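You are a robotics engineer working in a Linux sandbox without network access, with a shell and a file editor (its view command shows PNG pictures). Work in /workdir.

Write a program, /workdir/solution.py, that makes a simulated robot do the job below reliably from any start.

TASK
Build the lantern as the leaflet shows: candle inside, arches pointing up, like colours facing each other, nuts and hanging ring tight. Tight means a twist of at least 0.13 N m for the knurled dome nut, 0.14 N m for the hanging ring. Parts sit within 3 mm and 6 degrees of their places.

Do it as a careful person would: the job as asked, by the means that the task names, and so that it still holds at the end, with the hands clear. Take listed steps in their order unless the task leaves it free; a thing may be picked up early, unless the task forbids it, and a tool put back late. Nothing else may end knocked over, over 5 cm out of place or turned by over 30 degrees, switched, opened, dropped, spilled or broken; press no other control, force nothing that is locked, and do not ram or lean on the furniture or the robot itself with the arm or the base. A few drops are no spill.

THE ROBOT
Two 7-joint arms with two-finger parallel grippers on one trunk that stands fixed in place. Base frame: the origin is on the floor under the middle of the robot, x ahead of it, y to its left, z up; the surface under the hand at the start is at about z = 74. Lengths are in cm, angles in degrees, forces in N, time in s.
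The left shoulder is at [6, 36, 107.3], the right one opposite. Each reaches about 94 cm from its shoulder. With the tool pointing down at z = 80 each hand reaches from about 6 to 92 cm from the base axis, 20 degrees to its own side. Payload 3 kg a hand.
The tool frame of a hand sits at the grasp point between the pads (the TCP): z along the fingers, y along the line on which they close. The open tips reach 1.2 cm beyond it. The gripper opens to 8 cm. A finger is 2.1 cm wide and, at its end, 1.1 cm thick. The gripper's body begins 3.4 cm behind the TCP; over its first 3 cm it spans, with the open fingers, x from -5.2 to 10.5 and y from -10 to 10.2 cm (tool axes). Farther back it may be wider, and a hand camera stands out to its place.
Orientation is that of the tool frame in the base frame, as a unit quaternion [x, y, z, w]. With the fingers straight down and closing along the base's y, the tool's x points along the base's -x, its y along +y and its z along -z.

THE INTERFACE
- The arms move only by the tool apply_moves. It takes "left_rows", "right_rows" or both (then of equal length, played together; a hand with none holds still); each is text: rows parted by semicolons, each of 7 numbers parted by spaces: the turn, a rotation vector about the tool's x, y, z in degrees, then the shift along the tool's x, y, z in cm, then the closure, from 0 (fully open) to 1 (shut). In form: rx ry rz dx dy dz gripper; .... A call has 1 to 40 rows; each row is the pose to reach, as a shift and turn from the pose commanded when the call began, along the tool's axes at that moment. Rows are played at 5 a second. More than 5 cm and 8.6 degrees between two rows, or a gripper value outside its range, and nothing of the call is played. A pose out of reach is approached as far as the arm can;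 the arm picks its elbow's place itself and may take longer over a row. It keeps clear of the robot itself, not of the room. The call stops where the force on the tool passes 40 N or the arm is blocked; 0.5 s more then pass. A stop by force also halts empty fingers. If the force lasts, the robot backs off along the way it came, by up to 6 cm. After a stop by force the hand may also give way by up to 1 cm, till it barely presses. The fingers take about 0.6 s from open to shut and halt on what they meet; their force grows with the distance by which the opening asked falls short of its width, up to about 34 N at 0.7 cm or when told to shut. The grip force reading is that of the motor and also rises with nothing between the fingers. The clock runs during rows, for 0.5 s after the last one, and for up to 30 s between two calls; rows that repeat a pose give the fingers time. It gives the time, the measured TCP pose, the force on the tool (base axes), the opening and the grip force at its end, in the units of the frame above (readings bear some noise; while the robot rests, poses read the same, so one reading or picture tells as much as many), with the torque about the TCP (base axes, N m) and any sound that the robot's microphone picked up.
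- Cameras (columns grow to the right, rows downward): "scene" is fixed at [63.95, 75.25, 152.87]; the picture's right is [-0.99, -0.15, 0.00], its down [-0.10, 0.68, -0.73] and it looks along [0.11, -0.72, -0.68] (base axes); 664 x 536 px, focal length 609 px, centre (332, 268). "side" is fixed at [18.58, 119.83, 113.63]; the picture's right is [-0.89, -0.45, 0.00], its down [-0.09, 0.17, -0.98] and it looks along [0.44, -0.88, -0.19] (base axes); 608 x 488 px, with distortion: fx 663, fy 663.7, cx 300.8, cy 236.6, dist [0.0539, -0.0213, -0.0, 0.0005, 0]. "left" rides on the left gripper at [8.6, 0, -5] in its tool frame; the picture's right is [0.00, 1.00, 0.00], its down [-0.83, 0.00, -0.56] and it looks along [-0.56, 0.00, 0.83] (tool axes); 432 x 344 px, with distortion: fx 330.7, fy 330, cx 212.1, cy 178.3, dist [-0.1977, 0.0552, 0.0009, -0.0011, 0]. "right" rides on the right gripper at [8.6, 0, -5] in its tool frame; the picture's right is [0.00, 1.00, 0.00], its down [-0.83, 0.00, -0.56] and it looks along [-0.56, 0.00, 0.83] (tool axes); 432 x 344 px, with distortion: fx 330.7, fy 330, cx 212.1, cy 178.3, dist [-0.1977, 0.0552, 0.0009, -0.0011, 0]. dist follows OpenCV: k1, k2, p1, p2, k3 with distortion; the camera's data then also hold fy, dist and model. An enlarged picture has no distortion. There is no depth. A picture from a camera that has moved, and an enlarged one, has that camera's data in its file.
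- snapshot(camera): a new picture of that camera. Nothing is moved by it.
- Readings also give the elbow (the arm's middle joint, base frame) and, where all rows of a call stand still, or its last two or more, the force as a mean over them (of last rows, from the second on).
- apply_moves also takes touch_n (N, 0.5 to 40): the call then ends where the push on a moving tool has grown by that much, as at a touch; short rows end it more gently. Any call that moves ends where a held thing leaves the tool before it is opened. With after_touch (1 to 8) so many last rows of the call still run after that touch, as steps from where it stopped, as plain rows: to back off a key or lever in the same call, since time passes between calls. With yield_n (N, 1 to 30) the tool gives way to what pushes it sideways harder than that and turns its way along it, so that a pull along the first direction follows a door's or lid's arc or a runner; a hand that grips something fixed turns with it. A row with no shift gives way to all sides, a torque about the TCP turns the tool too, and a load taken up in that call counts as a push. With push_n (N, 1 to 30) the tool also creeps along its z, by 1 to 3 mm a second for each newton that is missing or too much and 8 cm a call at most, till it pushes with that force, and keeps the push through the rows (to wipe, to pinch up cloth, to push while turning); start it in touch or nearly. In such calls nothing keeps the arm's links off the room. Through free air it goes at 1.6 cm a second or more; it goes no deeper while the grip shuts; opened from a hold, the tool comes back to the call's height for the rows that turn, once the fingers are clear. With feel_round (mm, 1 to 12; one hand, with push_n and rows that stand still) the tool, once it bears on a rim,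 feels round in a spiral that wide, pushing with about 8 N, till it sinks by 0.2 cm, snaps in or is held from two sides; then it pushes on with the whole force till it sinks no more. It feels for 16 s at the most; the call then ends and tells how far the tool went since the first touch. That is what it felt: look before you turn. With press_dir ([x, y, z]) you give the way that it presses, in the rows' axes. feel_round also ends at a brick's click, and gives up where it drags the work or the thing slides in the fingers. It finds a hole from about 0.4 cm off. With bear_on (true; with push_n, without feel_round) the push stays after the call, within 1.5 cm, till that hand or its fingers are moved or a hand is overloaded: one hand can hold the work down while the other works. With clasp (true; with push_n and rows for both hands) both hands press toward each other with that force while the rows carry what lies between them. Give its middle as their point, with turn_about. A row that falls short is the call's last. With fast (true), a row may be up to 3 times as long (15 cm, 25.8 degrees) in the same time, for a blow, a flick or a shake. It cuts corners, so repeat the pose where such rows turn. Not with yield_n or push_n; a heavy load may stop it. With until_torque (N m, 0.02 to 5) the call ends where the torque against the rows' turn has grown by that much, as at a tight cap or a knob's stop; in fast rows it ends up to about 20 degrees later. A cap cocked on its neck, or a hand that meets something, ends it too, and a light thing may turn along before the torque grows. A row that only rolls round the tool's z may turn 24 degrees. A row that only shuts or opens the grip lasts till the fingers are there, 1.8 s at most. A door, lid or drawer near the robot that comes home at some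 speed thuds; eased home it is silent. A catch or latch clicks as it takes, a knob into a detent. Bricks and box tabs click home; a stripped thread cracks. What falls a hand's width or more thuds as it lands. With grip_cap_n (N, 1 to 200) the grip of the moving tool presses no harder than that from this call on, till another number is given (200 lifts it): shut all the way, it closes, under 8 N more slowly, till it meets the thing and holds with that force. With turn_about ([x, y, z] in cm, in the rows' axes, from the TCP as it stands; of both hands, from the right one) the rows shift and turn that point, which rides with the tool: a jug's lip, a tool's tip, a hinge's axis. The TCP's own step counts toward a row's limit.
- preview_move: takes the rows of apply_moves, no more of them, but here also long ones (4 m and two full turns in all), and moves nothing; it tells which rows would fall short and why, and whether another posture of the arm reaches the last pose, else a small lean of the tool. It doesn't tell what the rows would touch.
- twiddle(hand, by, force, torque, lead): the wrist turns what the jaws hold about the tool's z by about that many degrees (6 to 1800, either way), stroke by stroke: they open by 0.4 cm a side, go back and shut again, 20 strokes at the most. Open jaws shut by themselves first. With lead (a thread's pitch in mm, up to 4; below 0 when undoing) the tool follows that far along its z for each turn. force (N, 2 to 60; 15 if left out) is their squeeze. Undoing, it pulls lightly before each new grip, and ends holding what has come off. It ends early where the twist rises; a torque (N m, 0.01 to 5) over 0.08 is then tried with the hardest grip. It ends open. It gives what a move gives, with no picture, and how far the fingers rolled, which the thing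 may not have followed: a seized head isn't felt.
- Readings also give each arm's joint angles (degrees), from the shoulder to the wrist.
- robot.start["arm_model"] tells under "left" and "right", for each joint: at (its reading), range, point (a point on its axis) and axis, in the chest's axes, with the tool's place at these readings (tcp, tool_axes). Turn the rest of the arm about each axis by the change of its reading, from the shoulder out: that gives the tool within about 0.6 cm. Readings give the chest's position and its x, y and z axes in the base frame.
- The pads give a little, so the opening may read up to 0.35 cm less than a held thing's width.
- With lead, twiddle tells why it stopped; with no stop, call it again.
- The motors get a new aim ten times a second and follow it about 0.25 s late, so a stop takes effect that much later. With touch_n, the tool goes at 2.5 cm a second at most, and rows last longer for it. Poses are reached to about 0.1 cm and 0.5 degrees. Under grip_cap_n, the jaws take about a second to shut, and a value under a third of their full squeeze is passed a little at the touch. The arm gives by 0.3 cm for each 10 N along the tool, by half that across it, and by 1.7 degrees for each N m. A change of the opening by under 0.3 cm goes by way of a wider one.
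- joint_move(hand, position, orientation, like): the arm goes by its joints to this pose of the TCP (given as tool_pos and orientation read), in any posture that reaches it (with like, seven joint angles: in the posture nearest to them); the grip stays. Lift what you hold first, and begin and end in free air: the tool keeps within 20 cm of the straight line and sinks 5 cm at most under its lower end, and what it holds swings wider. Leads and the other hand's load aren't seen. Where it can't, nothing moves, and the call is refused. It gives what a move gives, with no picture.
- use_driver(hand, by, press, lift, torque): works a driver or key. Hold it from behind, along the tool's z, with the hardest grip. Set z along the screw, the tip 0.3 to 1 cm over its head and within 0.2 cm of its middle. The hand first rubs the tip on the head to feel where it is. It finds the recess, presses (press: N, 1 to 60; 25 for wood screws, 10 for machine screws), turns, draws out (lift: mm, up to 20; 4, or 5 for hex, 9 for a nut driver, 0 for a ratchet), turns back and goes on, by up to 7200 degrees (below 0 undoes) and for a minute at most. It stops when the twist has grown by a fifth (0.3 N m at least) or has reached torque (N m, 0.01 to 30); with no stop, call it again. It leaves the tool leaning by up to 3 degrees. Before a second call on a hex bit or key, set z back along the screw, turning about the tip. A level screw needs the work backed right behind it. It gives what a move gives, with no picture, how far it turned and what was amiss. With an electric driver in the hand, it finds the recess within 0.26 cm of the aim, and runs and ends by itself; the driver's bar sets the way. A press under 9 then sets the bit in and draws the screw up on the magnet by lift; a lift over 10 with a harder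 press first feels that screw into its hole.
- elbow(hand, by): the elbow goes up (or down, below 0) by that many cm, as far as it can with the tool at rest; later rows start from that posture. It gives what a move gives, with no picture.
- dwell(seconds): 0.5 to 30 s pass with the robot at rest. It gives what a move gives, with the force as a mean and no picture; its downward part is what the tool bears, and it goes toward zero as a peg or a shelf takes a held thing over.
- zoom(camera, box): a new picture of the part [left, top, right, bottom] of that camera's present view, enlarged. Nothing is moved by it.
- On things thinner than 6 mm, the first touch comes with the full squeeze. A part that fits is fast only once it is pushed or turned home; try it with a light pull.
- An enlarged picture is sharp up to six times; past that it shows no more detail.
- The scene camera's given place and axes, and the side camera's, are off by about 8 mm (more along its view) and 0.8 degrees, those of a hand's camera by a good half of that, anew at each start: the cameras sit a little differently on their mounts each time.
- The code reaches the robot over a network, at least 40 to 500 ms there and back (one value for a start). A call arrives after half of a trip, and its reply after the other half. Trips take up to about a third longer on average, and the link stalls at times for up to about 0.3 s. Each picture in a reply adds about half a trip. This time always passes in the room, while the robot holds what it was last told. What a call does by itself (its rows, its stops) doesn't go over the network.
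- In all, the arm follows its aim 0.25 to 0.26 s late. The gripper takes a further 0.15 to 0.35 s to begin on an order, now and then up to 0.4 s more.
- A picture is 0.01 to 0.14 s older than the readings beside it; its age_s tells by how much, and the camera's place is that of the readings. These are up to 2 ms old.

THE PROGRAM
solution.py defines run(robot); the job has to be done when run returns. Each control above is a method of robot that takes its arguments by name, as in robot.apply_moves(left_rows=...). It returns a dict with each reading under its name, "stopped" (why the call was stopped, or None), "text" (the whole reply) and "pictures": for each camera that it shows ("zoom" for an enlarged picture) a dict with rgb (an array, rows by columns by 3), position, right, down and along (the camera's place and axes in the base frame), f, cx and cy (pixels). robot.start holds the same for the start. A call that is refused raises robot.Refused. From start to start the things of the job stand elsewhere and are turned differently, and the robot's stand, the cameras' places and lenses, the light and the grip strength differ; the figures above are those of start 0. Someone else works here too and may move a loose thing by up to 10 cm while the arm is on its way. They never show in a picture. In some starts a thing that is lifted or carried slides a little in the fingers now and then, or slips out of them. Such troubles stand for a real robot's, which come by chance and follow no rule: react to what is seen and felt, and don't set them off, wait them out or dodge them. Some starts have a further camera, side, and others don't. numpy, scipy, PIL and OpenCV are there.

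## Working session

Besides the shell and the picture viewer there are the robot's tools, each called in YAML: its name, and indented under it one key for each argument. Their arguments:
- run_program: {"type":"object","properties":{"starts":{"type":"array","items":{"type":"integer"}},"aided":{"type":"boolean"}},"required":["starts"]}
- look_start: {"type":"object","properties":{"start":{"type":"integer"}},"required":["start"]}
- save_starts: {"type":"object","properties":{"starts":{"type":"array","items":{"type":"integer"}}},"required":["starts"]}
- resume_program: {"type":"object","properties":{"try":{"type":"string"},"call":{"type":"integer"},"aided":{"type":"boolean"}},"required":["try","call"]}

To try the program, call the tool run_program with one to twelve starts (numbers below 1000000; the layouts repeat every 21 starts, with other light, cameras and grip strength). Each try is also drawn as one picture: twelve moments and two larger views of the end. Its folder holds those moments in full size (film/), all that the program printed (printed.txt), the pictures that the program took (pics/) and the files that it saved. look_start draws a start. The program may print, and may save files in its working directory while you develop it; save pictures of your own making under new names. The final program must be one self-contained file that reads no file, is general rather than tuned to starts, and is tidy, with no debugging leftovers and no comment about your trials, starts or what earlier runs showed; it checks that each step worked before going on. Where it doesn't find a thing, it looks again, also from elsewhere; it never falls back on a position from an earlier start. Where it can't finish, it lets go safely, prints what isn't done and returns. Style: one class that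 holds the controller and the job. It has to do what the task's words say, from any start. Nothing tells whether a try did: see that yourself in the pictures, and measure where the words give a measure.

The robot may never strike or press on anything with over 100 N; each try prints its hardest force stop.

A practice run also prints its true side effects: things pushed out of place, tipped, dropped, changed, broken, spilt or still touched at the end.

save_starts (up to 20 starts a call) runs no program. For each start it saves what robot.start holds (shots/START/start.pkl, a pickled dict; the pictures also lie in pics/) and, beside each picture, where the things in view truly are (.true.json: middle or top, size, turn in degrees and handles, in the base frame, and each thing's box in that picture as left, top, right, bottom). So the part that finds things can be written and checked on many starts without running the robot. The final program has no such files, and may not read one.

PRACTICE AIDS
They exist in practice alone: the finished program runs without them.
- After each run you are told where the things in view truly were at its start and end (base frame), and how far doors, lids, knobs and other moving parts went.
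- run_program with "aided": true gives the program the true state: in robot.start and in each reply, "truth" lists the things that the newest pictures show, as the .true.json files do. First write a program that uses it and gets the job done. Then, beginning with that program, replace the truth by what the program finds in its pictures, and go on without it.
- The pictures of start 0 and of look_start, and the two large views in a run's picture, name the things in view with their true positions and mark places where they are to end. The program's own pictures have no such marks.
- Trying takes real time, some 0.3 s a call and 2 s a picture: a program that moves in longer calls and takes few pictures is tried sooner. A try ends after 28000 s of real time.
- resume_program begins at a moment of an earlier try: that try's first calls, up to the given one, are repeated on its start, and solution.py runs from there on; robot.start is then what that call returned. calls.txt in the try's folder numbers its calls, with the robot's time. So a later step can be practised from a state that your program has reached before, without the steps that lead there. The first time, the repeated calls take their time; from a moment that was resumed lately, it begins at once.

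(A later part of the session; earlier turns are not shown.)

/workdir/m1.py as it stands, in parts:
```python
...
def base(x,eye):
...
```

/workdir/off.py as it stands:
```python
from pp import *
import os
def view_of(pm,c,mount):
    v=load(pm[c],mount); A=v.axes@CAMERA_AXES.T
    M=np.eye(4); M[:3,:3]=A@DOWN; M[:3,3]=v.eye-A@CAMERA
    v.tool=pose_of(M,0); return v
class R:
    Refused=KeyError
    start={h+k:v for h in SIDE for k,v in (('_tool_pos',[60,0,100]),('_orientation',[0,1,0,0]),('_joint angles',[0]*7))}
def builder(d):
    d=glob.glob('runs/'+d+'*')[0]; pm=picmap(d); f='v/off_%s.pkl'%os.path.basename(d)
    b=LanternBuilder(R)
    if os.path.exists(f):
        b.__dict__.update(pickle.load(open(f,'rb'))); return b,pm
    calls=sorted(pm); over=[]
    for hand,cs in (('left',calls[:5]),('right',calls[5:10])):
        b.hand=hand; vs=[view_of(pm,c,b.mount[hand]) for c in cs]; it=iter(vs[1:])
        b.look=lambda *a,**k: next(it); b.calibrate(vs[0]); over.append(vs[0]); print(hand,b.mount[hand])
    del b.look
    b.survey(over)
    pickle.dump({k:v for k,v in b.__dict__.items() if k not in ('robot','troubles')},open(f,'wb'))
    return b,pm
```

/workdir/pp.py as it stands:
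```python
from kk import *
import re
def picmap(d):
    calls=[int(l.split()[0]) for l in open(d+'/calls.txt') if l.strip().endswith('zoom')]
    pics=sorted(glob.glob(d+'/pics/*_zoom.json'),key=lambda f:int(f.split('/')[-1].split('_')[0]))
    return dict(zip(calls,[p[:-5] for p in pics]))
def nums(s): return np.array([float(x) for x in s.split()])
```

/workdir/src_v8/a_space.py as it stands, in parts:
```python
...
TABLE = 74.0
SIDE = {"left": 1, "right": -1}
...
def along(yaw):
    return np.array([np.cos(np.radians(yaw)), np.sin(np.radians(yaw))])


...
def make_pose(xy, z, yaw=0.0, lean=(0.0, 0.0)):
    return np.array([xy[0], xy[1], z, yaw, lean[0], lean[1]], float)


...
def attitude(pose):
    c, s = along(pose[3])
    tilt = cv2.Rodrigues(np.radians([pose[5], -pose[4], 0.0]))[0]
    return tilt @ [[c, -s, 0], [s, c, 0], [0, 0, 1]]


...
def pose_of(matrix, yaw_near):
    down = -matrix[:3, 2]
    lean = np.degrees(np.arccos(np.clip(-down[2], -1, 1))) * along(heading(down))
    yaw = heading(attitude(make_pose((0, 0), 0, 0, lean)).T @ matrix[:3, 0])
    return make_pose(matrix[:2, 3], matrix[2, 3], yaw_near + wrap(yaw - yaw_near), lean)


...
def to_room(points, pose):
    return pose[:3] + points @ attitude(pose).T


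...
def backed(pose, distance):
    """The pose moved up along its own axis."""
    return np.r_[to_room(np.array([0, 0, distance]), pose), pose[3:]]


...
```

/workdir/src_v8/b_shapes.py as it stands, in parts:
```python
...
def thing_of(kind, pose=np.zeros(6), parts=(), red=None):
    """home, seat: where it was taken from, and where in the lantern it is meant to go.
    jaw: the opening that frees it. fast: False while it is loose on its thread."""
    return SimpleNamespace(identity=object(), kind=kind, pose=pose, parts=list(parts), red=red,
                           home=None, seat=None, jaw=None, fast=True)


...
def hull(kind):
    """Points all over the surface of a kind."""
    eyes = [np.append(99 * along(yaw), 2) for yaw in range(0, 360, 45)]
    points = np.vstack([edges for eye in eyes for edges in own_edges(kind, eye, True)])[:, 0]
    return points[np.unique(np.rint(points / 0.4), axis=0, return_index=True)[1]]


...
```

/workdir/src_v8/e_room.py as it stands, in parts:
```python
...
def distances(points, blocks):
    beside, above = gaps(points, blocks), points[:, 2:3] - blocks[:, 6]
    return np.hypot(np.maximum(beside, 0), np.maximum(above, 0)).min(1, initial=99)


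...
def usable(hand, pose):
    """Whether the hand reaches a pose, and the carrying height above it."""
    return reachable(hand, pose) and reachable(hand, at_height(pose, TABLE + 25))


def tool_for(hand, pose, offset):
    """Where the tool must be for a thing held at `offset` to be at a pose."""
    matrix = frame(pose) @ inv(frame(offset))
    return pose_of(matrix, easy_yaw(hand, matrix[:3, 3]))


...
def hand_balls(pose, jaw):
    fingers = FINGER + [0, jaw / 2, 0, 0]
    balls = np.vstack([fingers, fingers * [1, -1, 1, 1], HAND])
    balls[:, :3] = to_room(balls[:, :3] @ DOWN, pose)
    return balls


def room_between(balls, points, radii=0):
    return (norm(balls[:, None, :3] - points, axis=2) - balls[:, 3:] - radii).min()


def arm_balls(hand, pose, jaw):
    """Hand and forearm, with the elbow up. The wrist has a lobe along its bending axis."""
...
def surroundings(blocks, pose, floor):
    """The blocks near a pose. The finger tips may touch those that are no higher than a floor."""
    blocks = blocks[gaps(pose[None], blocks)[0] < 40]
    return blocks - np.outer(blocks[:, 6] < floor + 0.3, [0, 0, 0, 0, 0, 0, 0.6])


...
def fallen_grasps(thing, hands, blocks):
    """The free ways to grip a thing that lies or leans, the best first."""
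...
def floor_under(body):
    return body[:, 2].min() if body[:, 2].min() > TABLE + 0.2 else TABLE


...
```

```bash
cd /workdir; cat src/e_*.py; sed -n 112,175p src/h_*.py
```

```text
# ---------------------------------------------------------------- room and reach for the arms
# Blocks are the solids as they stand in the room: [x, y, yaw, half length, half width,
# rounding, top]. Hand and wrist are balls of [x, y, z, radius], the hand's in the tool's axes.

HAND = np.array([[0, -5.3, -8, 5.3], [0, 5.3, -8, 4.8], [0, 0, -8, 4.2], [0, -2.5, -7.6, 4.3],
                 [0, 2.5, -7.6, 4.3], [0, 8.4, -5.2, 1.9], [0, -8.4, -5.2, 1.9], [0, 0, -6, 2.7],
                 [0, 8.4, -9, 2.5], [-4, 0, -6, 1.9], [-4, 0, -8.5, 1.9], [9, 0, -7, 2.7],
                 [5.5, 0, -9.5, 1.8], [0, 0, -13, 5.5], [0, 0, -18, 5.2], [0, 0, -23, 5.5]])
FINGER = np.array([[0.5, 0.55, 0.65, 0.55], [-0.5, 0.55, 0.65, 0.55], [0, 0.6, -0.4, 1.0],
                   [0, 1.3, -2.3, 1.3]])
FULL_STRETCH = 71.4  # of upper arm and forearm, with a little in hand
FLAT = ("pillar", "panel")
APPROACH = 2.5  # the last stretch to a fallen thing goes along the fingers


def blocks_of(thing, pose=None):
    pose = thing.pose if pose is None else pose
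    if fallen(pose):
        points = to_room(hull(thing.kind), pose)
        return np.c_[points[:, :2], np.tile([0, 0, 0, 0.2], (len(points), 1)), points[:, 2]]
    rows = solids(thing)
    xy = pose[:2] + rows[:, :2] @ attitude(pose)[:2, :2].T
    return np.c_[xy, np.full(len(rows), pose[3]), rows[:, 2:5], pose[2] + rows[:, 6]]


def post(xy, radius, height):
    return np.array([[xy[0], xy[1], 0, 0, 0, radius, TABLE + height]])


def gaps(points, blocks):
    """How far each point lies beside each block, seen from above."""
    c, s = along(blocks[:, 2])
    x, y = points[:, :1] - blocks[:, 0], points[:, 1:2] - blocks[:, 1]
    return np.hypot(np.maximum(abs(c * x + s * y) - blocks[:, 3], 0),
                    np.maximum(abs(c * y - s * x) - blocks[:, 4], 0)) - blocks[:, 5]


def distances(points, blocks):
    beside, above = gaps(points, blocks), points[:, 2:3] - blocks[:, 6]
    return np.hypot(np.maximum(beside, 0), np.maximum(above, 0)).min(1, initial=99)


def shoulder(hand):
    return np.array([6, 36 * SIDE[hand], 107.3])


def azimuth(hand, point):
    return heading(point[:2] - shoulder(hand)[:2])


def easy_yaw(hand, point):
    """The yaw at which the last joint is midway between its stops."""
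    return azimuth(hand, point) - 45 * SIDE[hand]


def wrist(hand, pose):
    """Where the forearm ends, as seen from the shoulder."""
    up = attitude(pose)[:, 2]
    way = pose[:3] + 20.7 * up - shoulder(hand)
    across = way - (way @ up) * up
    return way - 8.8 * across / norm(across)


def roll_room(hand, pose):
    """How far the last joint is from the nearer of its stops."""
    return 164 - abs(pose[3] - easy_yaw(hand, pose))


def reachable(hand, pose):
    return norm(wrist(hand, pose)) < FULL_STRETCH and roll_room(hand, pose) > 22


def usable(hand, pose):
    """Whether the hand reaches a pose, and the carrying height above it."""
    return reachable(hand, pose) and reachable(hand, at_height(pose, TABLE + 25))


def tool_for(hand, pose, offset):
    """Where the tool must be for a thing held at `offset` to be at a pose."""
    matrix = frame(pose) @ inv(frame(offset))
    return pose_of(matrix, easy_yaw(hand, matrix[:3, 3]))


def lowest_tip(pose, jaw):
    tips = np.array([[x, y, -1.2] for x in (-1.05, 1.05) for y in (-jaw / 2 - 1.1, jaw / 2 + 1.1)])
    return to_room(tips, pose)[:, 2].min()


def hand_balls(pose, jaw):
    fingers = FINGER + [0, jaw / 2, 0, 0]
    balls = np.vstack([fingers, fingers * [1, -1, 1, 1], HAND])
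    balls[:, :3] = to_room(balls[:, :3] @ DOWN, pose)
    return balls


def room_between(balls, points, radii=0):
    return (norm(balls[:, None, :3] - points, axis=2) - balls[:, 3:] - radii).min()


def arm_balls(hand, pose, jaw):
    """Hand and forearm, with the elbow up. The wrist has a lobe along its bending axis."""
    way = wrist(hand, pose)
    bend = np.arccos(np.clip((way @ way + 39.3 ** 2 - 32.7 ** 2) / (2 * 39.3 * norm(way)), -1, 1))
    back, forearm = (np.append(-np.cos(rise) * along(heading(way)), np.sin(rise))
                     for rise in np.arcsin(-way[2] / norm(way)) + bend + np.array([0, 0.2]))
    inward = SIDE[hand] * np.cross(attitude(pose)[:, 2], forearm)
    arm = [[*(shoulder(hand) + way + a * back + b * inward / norm(inward)), radius]
           for a, b, radius in ((0, 0, 5.5), (0, 4, 5.8), (0, 8.3, 6.6), (6, 3, 5.3), (6, 7, 5.8),
                                (12, 5, 5.3), (18, 2, 5.3), (25, 0, 5.3))]
    return np.vstack([hand_balls(pose, jaw), arm])


def clearance(hand, pose, jaw, blocks):
    """The room round the arm at a pose, and so also on its way straight down to it.
    The room beside the fingers counts double."""
    balls = arm_balls(hand, pose, jaw)
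    room = distances(balls, blocks) - balls[:, 3]
    fingers = 2 * len(FINGER)
    return min(2 * room[:fingers].min(), room[fingers:].min(),
               (balls[fingers:, 2] - balls[fingers:, 3]).min() - TABLE)


def opening(kind):
    return {"ring": 4.8, "roof": 4.6, "cup": 5.8}.get(kind, KINDS[kind].width + 1.6)


def grasp_of(hand, tool, pose, jaw, room, cost):
    """A way to grip a thing at a pose. The cost grows with lean, lack of room, and stretch."""
    cost += (norm(tool[4:]) / 6 - min(room, 2.5) - roll_room(hand, tool) / 200
             + max(0, norm(wrist(hand, tool)) - 68) / 2)
    return SimpleNamespace(hand=hand, tool=tool, offset=relative(tool, pose), jaw=jaw, cost=cost)


def surroundings(blocks, pose, floor):
    """The blocks near a pose. The finger tips may touch those that are no higher than a floor."""
    blocks = blocks[gaps(pose[None], blocks)[0] < 40]
    return blocks - np.outer(blocks[:, 6] < floor + 0.3, [0, 0, 0, 0, 0, 0, 0.6])


def grip_heights(kind):
    """A deep grip holds best; a tall thing can also be taken nearer its top."""
    return [KINDS[kind].grip + higher for higher in (0, 0.8)[:1 + (kind in FLAT)]]


def grasps(kind, pose, hands, blocks, leans):
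    """The free ways to grip a standing thing, the best first.
    An upright hand takes the ring flat; a leaning one takes it as it can."""
    blocks, options = surroundings(blocks, pose, pose[2]), []
    for hand, lean, grip in product(hands, leans, grip_heights(kind)):
        pitch = {"pillar": 90, "panel": 180, "roof": 45, "ring": 10 if lean else 180}.get(kind, 15)
        middle, (c, s) = easy_yaw(hand, pose), along(lean)
        for turn, sign in product(range(0, 360, pitch), (1, -1) if lean else (1,)):
            yaw = middle + wrap(pose[3] + turn - middle)
            askew = abs(wrap(turn, 180)) * (kind == "ring")
            height = max(grip - 0.3 * (askew > 25), 0.22 + 1.2 * c + 1.05 * s)
            tool = make_pose(pose, pose[2] + height, yaw, sign * lean * along(yaw))
            room = clearance(hand, tool, opening(kind), blocks) if usable(hand, tool) else 0
            if room > 0.8:
                cost = min(askew, 115 - askew) / 20 + 2 * (grip - KINDS[kind].grip)
                options.append(grasp_of(hand, tool, pose, opening(kind), room, cost))
    return sorted(options, key=lambda grasp: grasp.cost)


def pinches(kind, pose):
    """Where a fallen thing can be gripped, in its own axes: point, closing direction, width."""
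    x, y, z = np.eye(3)
    if kind == "panel":
        return ([(height * z, x, 7.3) for height in (2.5, 4.5, 6.0)]
                + [(height * z, y, 0.3) for height in (0.7, 9.7)]
                + [(side * x + height * z, y, 0.3) for side in (-2.95, 2.95) for height in (2.5, 5)])
    if kind == "pillar":
        return [(height * z, way, 1.8) for height in (3.0, 5.25, 9.8) for way in (x, y)]
    height, width = {"nut": (1.25, 1.8), "candle": (1.4, 2.7), "cup": (1.0, 4.2), "ring": (0.45, 2.2)}[kind]
    height, up = 0.7 if on_dome(kind, pose) else height, attitude(pose)[2]
    ways = [np.append(along(heading(up) + turn), 0) for turn in range(0, 180, 30)]
    return ([(height * z, way, width) for way in ways if abs(way @ up) < 0.2]
            + [(0.95 * z, z, 1.9)] * (kind == "nut"))


def approach_room(hand, tool, jaw, body, blocks):
    """The room round a hand that comes at a fallen thing, whose surface is `body`."""
    if not usable(hand, tool) or room_between(hand_balls(tool, jaw)[2 * len(FINGER):], body) < 0.5:
        return 0
    return min(clearance(hand, backed(tool, out), jaw, blocks) for out in (0, APPROACH))


def fallen_grasps(thing, hands, blocks):
    """The free ways to grip a thing that lies or leans, the best first."""
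    body = to_room(hull(thing.kind), thing.pose)
    floor = floor_under(body)
    blocks, options = surroundings(blocks, thing.pose, floor), []
    ends = [np.zeros(6)] + [make_pose((0, 0), PILLAR, 0, (180, 0))] * (thing.kind == "pillar")
    for pose in [compose(thing.pose, end) for end in ends] if thing.kind != "roof" else []:
        for (point, way, width), sign, turn, hand in product(
                pinches(thing.kind, pose), (1, -1), range(0, 360, 15), hands):
            own, jaw = np.eye(4), min(8, width + 1.6)
            first = np.eye(3)[0 if way[2] else 2]
            back = along(turn) @ [first, np.cross(way, first)]
            if attitude(pose)[2] @ back < 0.6:
                continue
            own[:3] = np.c_[np.cross(sign * way, back), sign * way, back, point]
            tool = tool_for(hand, pose, pose_of(inv(own), 0))
            tool[2] += max(0, floor + 0.05 - lowest_tip(tool, jaw))
            aside, _, depth = abs(to_own(to_room(point, pose), tool))
            room = approach_room(hand, tool, jaw, body, blocks) if aside < 0.8 and depth < 1.22 else 0
            if room > 0.4:
                options.append(grasp_of(hand, tool, pose, jaw, room, 2 * (width < 1)))
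    return sorted(options, key=lambda grasp: grasp.cost)


def floor_under(body):
    return body[:, 2].min() if body[:, 2].min() > TABLE + 0.2 else TABLE


def rough_holds(thing, hands, blocks):
    """Ways to take a fallen thing along anyhow, the best first: with the shut fingers pressed on
    a flat one, or with the fingers round another from any side."""
    body, flat = to_room(hull(thing.kind), thing.pose), thing.kind in FLAT
    floor = floor_under(body)
    blocks, options = surroundings(blocks, thing.pose, floor), []
    middle = middle_of(thing, thing.pose)
    points = to_room(np.array([[x, 0, z] for z in (1.5, 5.2, 8.9)
                               for x in (0, 2.3, -2.3)[:1 + 2 * (thing.kind == "panel")]]), thing.pose)
    for point, hand, turn, lean in product(points if flat else [middle], hands,
                                           range(-135, 136, 15), (0, 14, -14, 28, -28, 42, -42)):
        yaw = easy_yaw(hand, point) + turn
        tool = make_pose(point, point[2], yaw, lean * along(yaw))
        if flat:
            jaw = 0
            tool[:3] += [0, 0, KINDS[thing.kind].width / 2] + attitude(tool) @ [0.9 * np.sign(lean), 0, 1.2]
        else:
            across = to_own(body, tool)[:, 1]
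            jaw = min(8, np.ptp(across) + 1.3)
            tool[:3] += attitude(tool)[:, 1] * (across.min() + across.max()) / 2
            tool[2] += max(0, floor + 0.05 - lowest_tip(tool, jaw))
        room = approach_room(hand, tool, jaw, body, blocks)
        if room > 0.4:
            options.append(grasp_of(hand, tool, thing.pose, jaw, room, norm(point - middle) / 4))
    return sorted(options, key=lambda grasp: grasp.cost)


def meeting(giver, kind, offset, jaw):
    """The poses of both hands at which the other one takes a held thing by its top, or None."""
    taker, side, options = OTHER[giver], SIDE[giver], []
    for lean, yaw, grip in product((90, 60, 30), (-90, 0, 90), grip_heights(kind)):
        given = make_pose((61, 10 * side), TABLE + 30, yaw * side, (0, -lean * side))
        pose = compose(given, offset)
        aslant = max(0, -side * pose[5]) + abs(pose[4])
        for turn in range(0, 360, KINDS[kind].period or 15) if aslant < 35 else []:
            held = make_pose((0, 0), -grip, turn)
            taken = tool_for(taker, pose, held)
            others = hand_balls(taken, opening(kind) + 1)
            room = room_between(hand_balls(given, jaw), others[:, :3], others[:, 3])
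            if room > 0.2 and reachable(taker, taken):
                cost = norm(taken[4:]) + lean / 2 + aslant - 20 * min(room, 2) + 10 * grip
                options.append((cost - roll_room(taker, taken) / 10, given, held))
    return min(options, key=lambda option: option[0])[1:] if options else None


def rights(kind, grasp):
    """Whether a fallen thing in this grip can be set upright. A nut is too small to be passed on:
    the hand has to lean with it, which it can do less far towards its camera."""
    if kind == "nut":
        return -46 < grasp.offset[4] < 64 and abs(grasp.offset[5]) < 10
    return bool(meeting(grasp.hand, kind, grasp.offset, grasp.jaw))
        """Passes the held thing to the other hand, which takes it by its top."""
        giver, taker, thing = self.hand, OTHER[self.hand], self.held
        poses = meeting(giver, thing.kind, thing.pose, thing.jaw)
        if not poses:
            raise RuntimeError("the %s cannot be passed on" % thing.kind)
        self.travel(poses[0])
        self.inspect_held(4)
        taken = tool_for(taker, self.foot(), poses[1])
        self.hand, self.held = taker, None
        try:
            self.travel(backed(taken, 6), jaw=opening(thing.kind) + 1)
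            if self.move(taken, step=0.5, touch_n=4):
                self.set_jaw(0, KINDS[thing.kind].squeeze)
            if not (self.jaw[taker] == 0 and self.gripping()):
                self.set_jaw(opening(thing.kind) + 1)
                self.move(backed(taken, 12))
                self.park()
                raise RuntimeError("the other hand missed the %s" % thing.kind)
        except RuntimeError:
            self.hand, self.held = giver, thing
            raise
        self.hand = giver
        self.set_jaw(thing.jaw)
        self.move(backed(self.aim[giver], 12), step=2)
        self.park()
        self.hand, self.held, thing.pose, thing.jaw = taker, thing, poses[1], opening(thing.kind)
        self.inspect_held(4)

    def hover(self, target, above, exact=True):
        """Brings the held thing over a target. Gives the tool's pose for it to be at the target."""
        thing = self.held
        pose = self.placing(self.hand, thing, thing.pose, thing.jaw, target)
        if pose is None:
            raise RuntimeError("the %s cannot be brought to its place" % thing.kind)
        tool = tool_for(self.hand, pose, thing.pose)
        self.travel(at_height(tool, max(self.safe_height(tool), tool[2] + above)))
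        if exact:
            self.inspect_held()
            tool = tool_for(self.hand, pose, thing.pose)
            self.move(at_height(tool, self.aim[self.hand][2]))
        if self.aim[self.hand][2] > tool[2] + above + 0.1 and not self.lower(tool[2] + above, 1.5):
            raise RuntimeError("the %s met something on its way down" % thing.kind)
        if exact:
            self.settle(at_height(tool, tool[2] + above))
        return tool

    def let_go(self):
        """Opens and leaves upwards. Gives the thing, with its pose in the room."""
        thing, pose, self.held = self.held, self.foot(), None
        thing.pose = pose
        self.set_jaw(thing.jaw)
        self.rise()
        return thing

    def set_aside(self, spots=()):
        """Puts the held thing down at the first of the spots that it gets to, else where it can."""
        thing = self.held
        pose = thing.home if lying(thing.pose) and lying(thing.home) else make_pose(self.foot(), TABLE)
        others = self.resting_places(thing_of(thing.kind, pose), self.base.pose)
        for spot in chain(spots, chain.from_iterable(others)):
            if self.placing(self.hand, thing, thing.pose, thing.jaw, spot) is not None:
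                self.lower(self.hover(spot, 1.2, False)[2] - 0.8, 0.1, 2.5)
                self.loose.append(thing)
                self.let_go()
```

```bash
cd /workdir; export OMP_NUM_THREADS=1; cat > t52.py <<'E'
from off import *
b,pm=builder('035_start108')
m=b.mount['left']; rack=b.holder['panel']
rack.pose=make_pose((82.6,27.2),TABLE,6); rack.parts=rack.parts[:2]
b.loose=[t for t in b.loose if t.kind not in('cup','candle')]
b.base.pose=make_pose((68,-2),TABLE,3)
thing=thing_of('panel',np.array([81.42,34.6,76.7,186.61,-8.26,72.93])); b.loose.append(thing)
blocks=b.blocks(thing)
print(len(fallen_grasps(thing,SIDE,blocks)))
body=to_room(hull('panel'),thing.pose); pose=thing.pose
floor=floor_under(body); print(floor)
bl=surroundings(blocks,pose,floor)
for h in (2.5,3.5,4.5,6):
  for turn in range(-45,46,15):
    row=[]
    for out in (0,0.4,0.8):
      best=(-9,)
      for sign in (1,-1):
        way=np.eye(3)[0]; first=np.eye(3)[2]; back=along(turn+90)@[first,np.cross(way,first)]
        if attitude(pose)[2]@back<0: back=along(-turn-90)@[first,np.cross(way,first)]
        own=np.eye(4); own[:3]=np.c_[np.cross(sign*way,back),sign*way,back,[0,0,h]]
        tool=backed(tool_for('left',pose,pose_of(inv(own),0)),out)
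        balls=arm_balls('left',tool,8); room=distances(balls,bl)-balls[:,3]
        best=max(best,(round(min(2*room[:8].min(),room[8:].min()),1),round(2*room[:8].min(),1),round(room[8:].min(),1),usable('left',tool),round(room_between(hand_balls(tool,8)[8:],body),1)))
      row.append([float(x) for x in best])
    print(h,turn,tool[4:],row)
E
python3 t52.py; sed -n 1,200p mock.py
```

```text
0
76.54819595568149
2.5 -45 [-3.09 28.23] [[-1.8, -1.1, -1.8, 0.0, 0.7], [-1.8, -1.1, -1.8, 1.0, 0.0], [-1.6, -0.5, -1.6, 1.0, 0.3]]
2.5 -30 [-1.38 13.33] [[-1.1, -1.1, -0.4, 1.0, 1.5], [-1.0, -1.0, -0.5, 1.0, 1.8], [-0.6, -0.2, -0.6, 1.0, 2.2]]
2.5 -15 [ 0.32 -1.58] [[-1.1, -1.1, 1.6, 1.0, 2.7], [-0.8, -0.8, 1.6, 1.0, 3.1], [0.0, 0.0, 1.6, 1.0, 3.5]]
2.5 0 [  2.02 -16.48] [[-1.1, -1.1, 2.9, 1.0, 3.0], [-1.0, -1.0, 3.3, 1.0, 3.4], [-0.2, -0.2, 3.5, 1.0, 3.8]]
2.5 15 [  3.71 -31.39] [[-1.1, -1.1, 2.1, 1.0, 2.6], [-1.1, -1.1, 2.5, 1.0, 2.9], [-0.5, -0.5, 2.8, 1.0, 3.3]]
2.5 30 [  5.39 -46.29] [[-1.1, -1.1, 1.3, 1.0, 1.9], [-1.1, -1.1, 1.6, 1.0, 2.3], [-0.8, -0.8, 2.0, 1.0, 2.7]]
2.5 45 [  7.06 -61.2 ] [[-1.1, -1.1, 0.5, 1.0, 1.4], [-1.1, -1.1, 0.9, 1.0, 1.7], [-1.0, -1.0, 1.3, 1.0, 2.1]]
3.5 -45 [-3.09 28.23] [[-2.1, -1.1, -2.1, 1.0, -0.3], [-2.2, -0.6, -2.2, 1.0, 0.0], [-2.4, 0.1, -2.4, 1.0, 0.4]]
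3.5 -30 [-1.38 13.33] [[-1.4, -1.1, -1.4, 1.0, 1.5], [-1.4, -0.4, -1.4, 1.0, 1.8], [-1.2, 0.4, -1.2, 1.0, 2.1]]
3.5 -15 [ 0.32 -1.58] [[-1.0, -1.0, 0.6, 1.0, 2.7], [-0.2, -0.2, 0.7, 1.0, 3.1], [0.6, 0.6, 0.7, 1.0, 3.5]]
3.5 0 [  2.02 -16.48] [[-1.1, -1.1, 2.4, 1.0, 3.0], [-0.4, -0.4, 2.5, 1.0, 3.4], [0.3, 0.3, 2.6, 1.0, 3.8]]
3.5 15 [  3.71 -31.39] [[-1.1, -1.1, 2.3, 1.0, 2.7], [-0.6, -0.6, 2.7, 1.0, 3.0], [0.1, 0.1, 3.0, 1.0, 3.4]]
3.5 30 [  5.39 -46.29] [[-1.1, -1.1, 1.2, 1.0, 1.8], [-0.7, -0.7, 1.6, 1.0, 2.1], [-0.2, -0.2, 1.9, 1.0, 2.5]]
3.5 45 [  7.06 -61.2 ] [[-1.1, -1.1, 0.2, 1.0, 0.9], [-0.8, -0.8, 0.5, 1.0, 1.3], [-0.4, -0.4, 0.9, 1.0, 1.7]]
4.5 -45 [-3.09 28.23] [[-2.8, -0.7, -2.8, 1.0, 0.1], [-2.9, -0.0, -2.9, 1.0, 0.5], [-2.9, 0.7, -2.9, 1.0, 0.9]]
4.5 -30 [-1.38 13.33] [[-1.8, -0.6, -1.8, 1.0, 1.5], [-1.9, 0.2, -1.9, 1.0, 1.9], [-1.9, 1.0, -1.9, 1.0, 2.3]]
4.5 -15 [ 0.32 -1.58] [[-0.4, -0.4, -0.3, 1.0, 2.7], [-0.3, 0.4, -0.3, 1.0, 3.1], [-0.3, 1.2, -0.3, 1.0, 3.5]]
4.5 0 [  2.02 -16.48] [[-0.6, -0.6, 1.4, 1.0, 3.0], [0.1, 0.1, 1.5, 1.0, 3.4], [0.9, 0.9, 1.7, 1.0, 3.8]]
4.5 15 [  3.71 -31.39] [[-0.7, -0.7, 2.6, 1.0, 2.8], [-0.1, -0.1, 2.9, 1.0, 3.1], [0.6, 0.6, 3.3, 1.0, 3.5]]
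4.5 30 [  5.39 -46.29] [[-0.7, -0.7, 1.3, 1.0, 1.8], [-0.2, -0.2, 1.6, 1.0, 2.1], [0.4, 0.4, 2.0, 1.0, 2.4]]
4.5 45 [  7.06 -61.2 ] [[-0.6, -0.6, 0.0, 1.0, 0.7], [-0.2, -0.2, 0.3, 1.0, 1.0], [0.2, 0.2, 0.6, 1.0, 1.3]]
6 -45 [-3.09 28.23] [[-4.0, 0.1, -4.0, 1.0, 0.7], [-4.0, 0.8, -4.0, 1.0, 1.0], [-3.7, 1.5, -3.7, 1.0, 1.3]]
6 -30 [-1.38 13.33] [[-2.2, 0.3, -2.2, 1.0, 1.8], [-2.2, 1.0, -2.2, 1.0, 2.1], [-2.0, 1.8, -2.0, 1.0, 2.4]]
6 -15 [ 0.32 -1.58] [[-1.7, 0.4, -1.7, 1.0, 2.7], [-1.7, 1.2, -1.7, 1.0, 3.1], [-1.4, 2.0, -1.4, 0.0, 3.5]]
6 0 [  2.02 -16.48] [[0.2, 0.2, 0.6, 0.0, 3.0], [0.9, 1.0, 0.9, 0.0, 3.4], [1.2, 1.8, 1.2, 0.0, 3.8]]
6 15 [  3.71 -31.39] [[0.1, 0.1, 1.8, 1.0, 2.8], [0.8, 0.8, 2.1, 1.0, 3.1], [1.5, 1.5, 2.4, 1.0, 3.5]]
6 30 [  5.39 -46.29] [[0.1, 0.1, 1.6, 1.0, 2.0], [0.7, 0.7, 2.0, 1.0, 2.3], [1.2, 1.2, 2.3, 1.0, 2.6]]
6 45 [  7.06 -61.2 ] [[-0.1, 0.3, -0.1, 1.0, 0.6], [0.3, 0.6, 0.3, 1.0, 0.8], [0.6, 1.0, 0.6, 1.0, 1.1]]
"""Logic test: kinematic robot, perception replaced by the truth. mock.py START [p_drop] [seed]"""
import warnings; warnings.simplefilter('ignore')
import sys,os,json,glob,pickle,time,traceback
exec(''.join(open(f).read() for f in sorted(glob.glob('/workdir/src/*.py'))))
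np.set_printoptions(precision=2,suppress=True,linewidth=170)
N=int(sys.argv[1]); P=float(sys.argv[2]) if len(sys.argv)>2 else 0; rng=np.random.default_rng([N,int(sys.argv[3]) if len(sys.argv)>3 else 0])
V=os.environ.get('V')
import re,copy
_f=sorted(f for f in glob.glob('/workdir/runs/*/state01.pkl') if int(re.search(r'start(\d+)',f)[1])%21==N and f>'/workdir/runs/024')
if not _f: sys.exit()
_s=pickle.load(open(_f[-1],'rb'))[1]; LEAF=_s['leaflet']
W=[thing_of(t.kind,at_height(t.pose,TABLE)) for t in [_s['base'],*_s['holder'].values(),*_s['loose']]]
for h in _s['holder'].values():
    for k,p in enumerate(h.parts): W.append(thing_of(p.kind,compose(h.pose,p.pose),red=None if p.kind=='pillar' else k%2==0))
def of(k): return [t for t in W if t.kind==k]
BASE=of('base')[0]
class Refused(Exception): pass
class Robot:
    Refused=Refused
    def __init__(s):
        st=pickle.load(open('/workdir/shots/%d/start.pkl'%N,'rb')); s.t=0; s.n=0; s.drops=0; s.force=False
        s.pose={h:make_pose(st[h+'_tool_pos'],st[h+'_tool_pos'][2]) for h in SIDE}; s.w={h:8. for h in SIDE}; s.held={h:None for h in SIDE}; s.off={}; s.start=s.reply()
    def reply(s,stopped=None,text=''):
        o=dict(stopped=stopped,text=text,time_s=s.t)
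        for h in SIDE:
            p=s.pose[h]; o[h+'_tool_pos']=list(p[:3]); o[h+'_orientation']=list(Rotation.from_matrix(attitude(p)@DOWN).as_quat()); o[h+'_width']=s.w[h]
            o[h+'_wrist_torque']=[0,0,.3*bool(s.held[h] and getattr(s.held[h],'turned',0)>1510)]; o[h+'_joint angles']=[0]*6+[SIDE[h]*(p[3]-azimuth(h,p))]
        return o
    def floor(s,t):
        r=relative(BASE.pose,t.pose); rod=min(norm(r[:2]-x) for x in RODS)
        if t.kind=='nut' and rod<.2: return TABLE+12.5 if getattr(t,'on',0) else TABLE+12.97
        if t.kind=='ring' and norm(r[:2])<.2: return TABLE+16.2 if getattr(t,'on',0) else TABLE+16.75
        if t.kind=='roof' and norm(r[:2])<.3: return TABLE+12.1
        if abs(r[:2]).max()<5.7 and t is not BASE: return TABLE+SEAT.get(t.kind,PLATE)
        return TABLE
    def low(s,t): return t.pose[2] if norm(t.pose[4:])<3 else to_room(hull(t.kind),t.pose)[:,2].min()
    def drop(s,t):
        lean=rng.choice([l for l in KINDS[t.kind].rests if l%180]); 
        for _ in range(999):
            xy=t.pose[:2]+rng.normal(0,4.5,2); p=np.r_[xy,TABLE,0,0,0]+resting(t,lean,rng.uniform(0,360))
            if xy[0]>57 and gaps(to_room(hull(t.kind),p),np.vstack([LEAF]+[blocks_of(o) for o in W if o is not t])).min()>.1: break
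        t.pose=p; s.drops+=1; s.last=(t.kind,p.copy(),gaps(middle_of(t,p)[None],blocks_of(BASE)[:1]).min()); print('   DROP',t.kind,p)
    def apply_moves(s,touch_n=None,until_torque=None,**kw):
        h='left' if 'left_rows' in kw else 'right'; rows=np.array([[float(x) for x in r.split()] for r in kw[h+'_rows'].split(';')])
        assert 1<=len(rows)<=40,len(rows); s.n+=1; s.t+=.9
        p0=s.pose[h]; A=attitude(p0)@DOWN; prev=np.zeros(7); text=''
        for r in rows:
            d=(Rotation.from_rotvec(prev[:3],degrees=True).inv()*Rotation.from_rotvec(r[:3],degrees=True)).as_rotvec(degrees=True)
            assert norm(r[3:6]-prev[3:6])<=5 and (norm(d)<=8.6 or (norm(d[:2])<.3 and norm(d)<=24)) and 0<=r[6]<=1,(d,r,prev); prev=r
        for r in rows:
            m=np.eye(4); m[:3,:3]=A@Rotation.from_rotvec(r[:3],degrees=True).as_matrix()@DOWN; m[:3,3]=p0[:3]+A@r[3:6]
            old=s.pose[h]; p=s.pose[h]=pose_of(m,old[3]); jaw=8*(1-r[6]); s.t+=max(.2,norm(p[:3]-old[:3])/2.5*bool(touch_n)); t=s.held[h]
            if norm(wrist(h,p))>72.2 or roll_room(h,p)<0: print('   REACH',h,p,norm(wrist(h,p)),roll_room(h,p))
            if jaw>0 and t:
                s.held[h]=None; s.t+=.6
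                if t is not BASE and t not in s.held.values() and not getattr(t,'on',0):
                    if norm(t.pose[4:])<25:
                        if t.kind in('nut','ring') and s.floor(t)>80: t.on=1; t.turned=0
                        t.pose=make_pose(t.pose,s.floor(t),t.pose[3])
                        if t.kind=='panel' and s.floor(t)==TABLE: s.drop(t)
                t=None
            if jaw==0 and s.w[h]>0 and not t and (h,'shut') not in s.off:
                c=[(abs(to_own(to_room(hull(o.kind) if o.kind!='roof' else np.array([[0,0,3.9]]),o.pose),p))/[1.3,s.w[h]/2+.1,1.6]).max(1).min() for o in W]; s.t+=.6
                if min(c)<1:
                    t=s.held[h]=W[int(np.argmin(c))]; s.off[h]=relative(p,t.pose); s.w[h]=KINDS[t.kind].width if norm(s.off[h][4:])<1 and t is not BASE else max(.3,s.w[h]-1.7 if s.w[h]<8 else 7.3)
                    if t.kind in('ring','roof'): s.w[h]=KINDS[t.kind].width
                    s.carry=t.kind=='roof' and any(getattr(o,'on',0) for o in W)
                    if s.carry: t=s.held[h]=BASE
                    s.slip=t.kind not in('base','roof') and not getattr(t,'on',0) and (rng.random()<P and s.drops<4 or s.force and not s.drops); s.path=0; s.when=rng.uniform(3,32)
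            if not t: s.w[h]=jaw
            if t is BASE:
                rod=min((to_room(np.r_[x,0],t.pose) for x in RODS),key=lambda q:norm(q[:2]-old[:2])); step=p[:2]-old[:2]
                yaw=t.pose[3]+wrap(heading(rod[:2]+step-t.pose[:2])-heading(rod[:2]-t.pose[:2])); new=make_pose(rod[:2]+step-norm(RODS[0])*along(heading(rod[:2]+step-t.pose[:2])),TABLE,yaw)
                if s.carry: new=t.pose+np.r_[step,0,0,0,0]
                for o in W:
                    if o is not t and abs(relative(t.pose,o.pose)[:2]).max()<5.7: o.pose=compose(new,relative(t.pose,o.pose))
                t.pose=new
            elif t and getattr(t,'on',0):
                t.turned+=old[3]-p[3]; full=1500; t.pose[3]+=p[3]-old[3]; t.pose[2]=s.floor(t)+.47*max(0,1-t.turned/full)
                if until_torque and t.turned>full+10: return s.reply('torque','torque grew')
            elif t:
                t.pose=compose(p,s.off[h]); gap=s.low(t)-s.floor(t)
                if gap<-.03 and p[2]<old[2]-.01 and touch_n: p[2]-=gap; t.pose[2]-=gap; return s.reply('touch')
                s.path+=norm(p[:3]-old[:3])
                if s.slip and 2<gap and s.path>s.when and s.held[OTHER[h]] is None: s.drop(t); s.held[h]=None; s.w[h]=0; return s.reply('left','left the tool')
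            if not t and jaw==0 and (touch_n or 'push_n' in kw):
                for o in W:
                    if o.kind in FLAT and fallen(o.pose):
                        B=to_room(np.array([[x,0,z] for z in np.arange(.5,10.2,.5) for x in (np.arange(-3,3.1,.5) if o.kind=='panel' else [0])]),o.pose); top=B[:,2].max()+KINDS[o.kind].width/2
                        if norm(B[:,:2]-old[:2],axis=1).min()<2 and lowest_tip(p,0)<top+.02:
                            if touch_n: p[2]+=top-lowest_tip(p,0); return s.reply('touch')
                            o.pose[:2]+=p[:2]-old[:2]
            if not t and touch_n and lowest_tip(p,s.w[h])<TABLE: p[2]+=TABLE-lowest_tip(p,s.w[h]); return s.reply('touch')
        return s.reply()
def near(thing,pose,r):
    c=[t for t in of(thing.kind) if norm(middle_of(thing_of(t.kind),t.pose)-middle_of(thing_of(t.kind),pose))<r]
    if not c: return pose,0.
    t=min(c,key=lambda t:norm(t.pose[:3]-pose[:3])); p=t.pose.copy()
    if not fallen(p): p[3]=pose[3]+(wrap(p[3]-pose[3],KINDS[t.kind].period) if KINDS[t.kind].period else 0)
    return p,.9
def search(views,thing,pose,radius,turn):
    p,seen=near(thing,pose,radius+.8); return (pose,0.) if fallen(p) else (p,seen)
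def refine(views,thing,guess,reach): return near(thing,guess,1)
def likely_poses(*a): return []
def project(v,p,m=None): return p
def sample(rgb,p):
    t=min(of('panel'),key=lambda t:norm(t.pose[:2]-p[0,3,:2])); return np.array([[[100+50*bool(t.red),120,1.]]])
L=LanternBuilder
def pic(self,point,size): R.t+=.6; R.n+=1; return SimpleNamespace(rgb=None)
L.picture=pic
def cal(self,v): self.mount[self.hand][0]=1; R.t+=15
L.calibrate=cal
def survey(self,views):
    self.leaflet=LEAF
    for k in dict.fromkeys(t.kind for t in self.lost):
        for t,w in zip([t for t in self.lost if t.kind==k],of(k)): self.found(t,w.pose.copy())
L.survey=survey
def recognise(self,views,thing,point):
    alike=[compose(w.pose,p.pose) for w in self.things() for p in w.parts if p.kind==thing.kind]+[o.pose for o in self.loose if o.kind==thing.kind]
    c=[t for t in of(thing.kind) if norm(t.pose[:2]-point[:2])<20 and all(norm(t.pose[:3]-a[:3])>1 for a in alike)]
    return (c[0].pose.copy(),.9) if c else (None,0)
L.recognise=recognise
def ins(self,doubt=1): R.t+=.6; R.n+=1
L.inspect_held=ins; L.show_held=ins
L.withstands_pull=lambda self: True
def wrapm(name):
    f=getattr(L,name)
    def g(self,*a,**k):
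        print('%5.0f'%R.t,name,self.hand,*[getattr(x,'kind','') for x in a],a[1].tool if name=='grip' else '',a[1].offset if name=='grip' else ''); return f(self,*a,**k)
    setattr(L,name,g)
if V:
    for m in 'grip hand_over set_aside relocate pull_base hunt confirm slide haul'.split(): wrapm(m)
if os.environ.get('FORK'):
    _ins=L.insist; STEP=[0]; ONLY=os.environ.get('ONLY')
    def insist(self,step,*a):
        global rng
        STEP[0]+=1
        for k in range(int(os.environ['FORK'])):
            if STEP[0]==1 or (ONLY and ONLY!='%d.%d'%(STEP[0],k)) or (os.environ.get('STEPS') and str(STEP[0]) not in os.environ['STEPS'].split(',')): continue
            sys.stdout.flush()
            if os.fork(): os.wait(); continue
            import io
            rng=np.random.default_rng([N,STEP[0],k]); R.force=True; t=R.t; c=time.time(); so=sys.stdout
            if not ONLY: sys.stdout=io.StringIO()
            try: ok=_ins(self,step,*a)
            except Exception: ok=False; print(traceback.format_exc()[-400:])
            txt='' if ONLY else sys.stdout.getvalue(); sys.stdout=so
            if R.drops: print('RES',N,'%d.%d'%(STEP[0],k),'ok' if ok else 'FAIL',*R.last[:2],'gap %.1f'%R.last[2],'drops',R.drops,'t %.0f cpu %.0f'%(R.t-t,time.time()-c),'REACH' if 'REACH' in txt else '','' if ok else txt.strip().split('\n')[-1],flush=True)
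            if not ok: pickle.dump(({k:v for k,v in self.__dict__.items() if k not in ('robot','now','troubles')},txt),open('v/f_%d_%d.%d.pkl'%(N,STEP[0],k),'wb'))
            os._exit(0)
        if ONLY and STEP[0]>=int(ONLY.split('.')[0]): sys.exit()
        return _ins(self,step,*a)
    L.insist=insist
R=Robot(); t0=time.time(); run(R)
print('start',N,'robot s %.0f'%R.t,'calls',R.n,'cpu %.0f'%(time.time()-t0),'in place',sum(abs(relative(BASE.pose,t.pose)[:2]).max()<5 for t in W)-1,'of',len(W)-3,BASE.pose[[0,1,3]])
```

```bash
cd /workdir; export OMP_NUM_THREADS=1; python3 -c "import mujoco" 2>&1 | tail -1; python3 -c "import pybullet" 2>&1 | tail -1; ls runs/*/state08.pkl | sed 's/.*start//; s/\/.*//' | awk '{print $1%21}' | sort -n | uniq | tr '\n' ' '; grep -h -B1 -A3 "recognised panel" runs/0[23]*/log.txt | grep "recognised" | cut -c1-150
```

```text
ModuleNotFoundError: No module named 'pybullet'
0 1 2 3 4 5 6 7 8 9 10 11 12 13 14 15 16 17 18 19 20  462  922    ~ recognised panel [ 61.03  14.67  74.15 133.72  65.01  61.99] true d=[0.03 0.02] z=74.0 dyaw=0 tilt=90 {'name': 'green glazed panel', 'c
 673 1322    ~ recognised panel [ 78.31  16.59  74.13 138.84  58.88  67.81] true d=[0.   0.04] z=74.0 dyaw=0 tilt=90 {'name': 'green glazed panel', 'c
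  47  104    ~ recognised panel [ 63.    12.22  78.16 325.18  63.72  92.93] true d=[ 0.01 -0.06] z=74.0 dyaw=-0 tilt=113 {'name': 'red glazed panel', 
1632 3458    ~ recognised panel [ 63.11   1.16  75.6  361.85   0.     0.  ] true d=[-0.01 -0.06] z=75.6 dyaw=0 tilt=0 {'name': 'green glazed panel', '
 417  850    ~ recognised panel [ 68.24  -4.86  75.58 250.83  -0.78   2.03] true d=[ 0.09 -0.15] z=75.6 dyaw=0 tilt=0 {'name': 'red glazed panel', 'ce
 481 1001    ~ recognised panel [ 66.    26.81  74.86 334.25   1.57   2.27] true d=[-0.06  0.09] z=74.8 dyaw=-0 tilt=4 {'name': 'green glazed panel', 
 527 1120    ~ recognised panel [ 63.07  -7.82  75.58 340.52   0.     0.  ] true d=[-0.17  0.02] z=75.6 dyaw=0 tilt=0 {'name': 'green glazed panel', '
 435  770    ~ recognised panel [77.95 21.47 74.84  8.84  0.    0.  ] true d=[0.05 0.03] z=74.8 dyaw=0 tilt=0 {'name': 'green glazed panel', 'centre':
  47  100    ~ recognised panel [ 73.86  21.04  74.89 324.03 -12.27  -6.8 ] true d=[1.14 0.65] z=74.8 dyaw=1 tilt=0 {'name': 'green glazed panel', 'ce
  50  100    ~ recognised panel [ 69.77  15.06  74.55 235.14 -74.55  39.28] true d=[ 0.05 -0.04] z=74.0 dyaw=6 tilt=85 {'name': 'red glazed panel', 'c
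  98  213    ~ recognised panel [ 65.6   19.78  75.34 159.49   1.76  89.65] true d=[0.   0.02] z=74.0 dyaw=20 tilt=90 {'name': 'red glazed panel', 'ce
 113  268    ~ recognised panel [ 66.96  28.07  74.19 186.17  -8.72  89.57] true d=[-0.07  0.  ] z=74.0 dyaw=-1 tilt=90 {'name': 'red glazed panel', '
 151  348    ~ recognised panel [ 67.85  11.26  74.91 432.96  77.03  -5.09] true d=[0.01 0.  ] z=74.0 dyaw=10 tilt=77 {'name': 'red glazed panel', 'ce
 184  419    ~ recognised panel [ 76.27  21.69  74.18 447.54  90.12  -2.53] true d=[ 0.03 -0.04] z=74.0 dyaw=0 tilt=90 {'name': 'red glazed panel', 'c
 507 1084    ~ recognised panel [ 74.36  14.44  74.28 145.03  48.36  66.05] seen 0.78 true d=[-0.02  0.02] z=74.0 dyaw=-1 tilt=81 {'name': 'green glaz
 542 1097    ~ recognised panel [83.73 37.72 74.81  0.53  0.    0.  ] seen 0.71 true d=[-0.03 -0.02] z=74.8 dyaw=-1 tilt=0 {'name': 'red glazed panel'
 456  799    ~ recognised panel [ 77.1   26.21  74.41 211.71   0.     0.  ] seen 0.52 true d=[ 0.   -0.01] z=74.8 dyaw=0 tilt=0 {'name': 'green glazed
 463  845    ~ recognised panel [ 63.5   33.63  74.94 478.9  -77.   -48.45] seen 0.44 true d=[ 5.3 -7. ] z=74.8 dyaw=-87 tilt=0 {'name': 'green glazed
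 470  890    ~ recognised panel [ 61.76   3.55  75.63 264.78 -90.33   8.04] seen 0.44 true d=[-0.44  2.11] z=75.6 dyaw=-90 tilt=0 {'name': 'red glazed
 477  936    ~ recognised panel [ 77.06  26.18  74.76 391.85   0.     0.  ] seen 0.68 true d=[0.04 0.02] z=74.8 dyaw=0 tilt=0 {'name': 'green glazed p
 647 1439    ~ recognised panel [ 69.7    7.29  74.17 428.83  84.1  -32.37] seen 0.80 true d=[0.05 0.04] z=74.0 dyaw=0 tilt=90 {'name': 'green glazed 
 493 1013    ~ recognised panel [ 66.46  10.52  76.46 515.31  26.82 -85.85] seen 0.78 true d=[-0.01  0.12] z=74.0 dyaw=42 tilt=90 {'name': 'red glazed
 664 1380    ~ recognised panel [81.83 30.62 74.81 -9.12  0.    0.  ] seen 0.49 true d=[-0.03 -0.02] z=74.8 dyaw=0 tilt=4 {'name': 'green glazed panel
 671 1428    ~ recognised panel [81.84 30.68 74.67 -8.88  0.    0.  ] seen 0.55 true d=[-0.04 -0.08] z=74.8 dyaw=-0 tilt=4 {'name': 'green glazed pane
 465  972    ~ recognised panel [ 68.43   5.82  75.66 339.34   1.36   3.38] seen 0.55 true d=[-0.   -0.01] z=75.6 dyaw=1 tilt=4 {'name': 'red glazed p
 524 1122    ~ recognised panel [ 70.71  20.35  74.18 195.05 -23.93  86.63] seen 0.79 true d=[ 0.01 -0.04] z=74.0 dyaw=-0 tilt=90 {'name': 'red glazed
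 590 1177    ~ recognised panel [ 75.03  -5.14  74.15 297.69 -79.75 -41.48] seen 0.82 true d=[-0.05  0.04] z=74.0 dyaw=0 tilt=90 {'name': 'red glazed 
```

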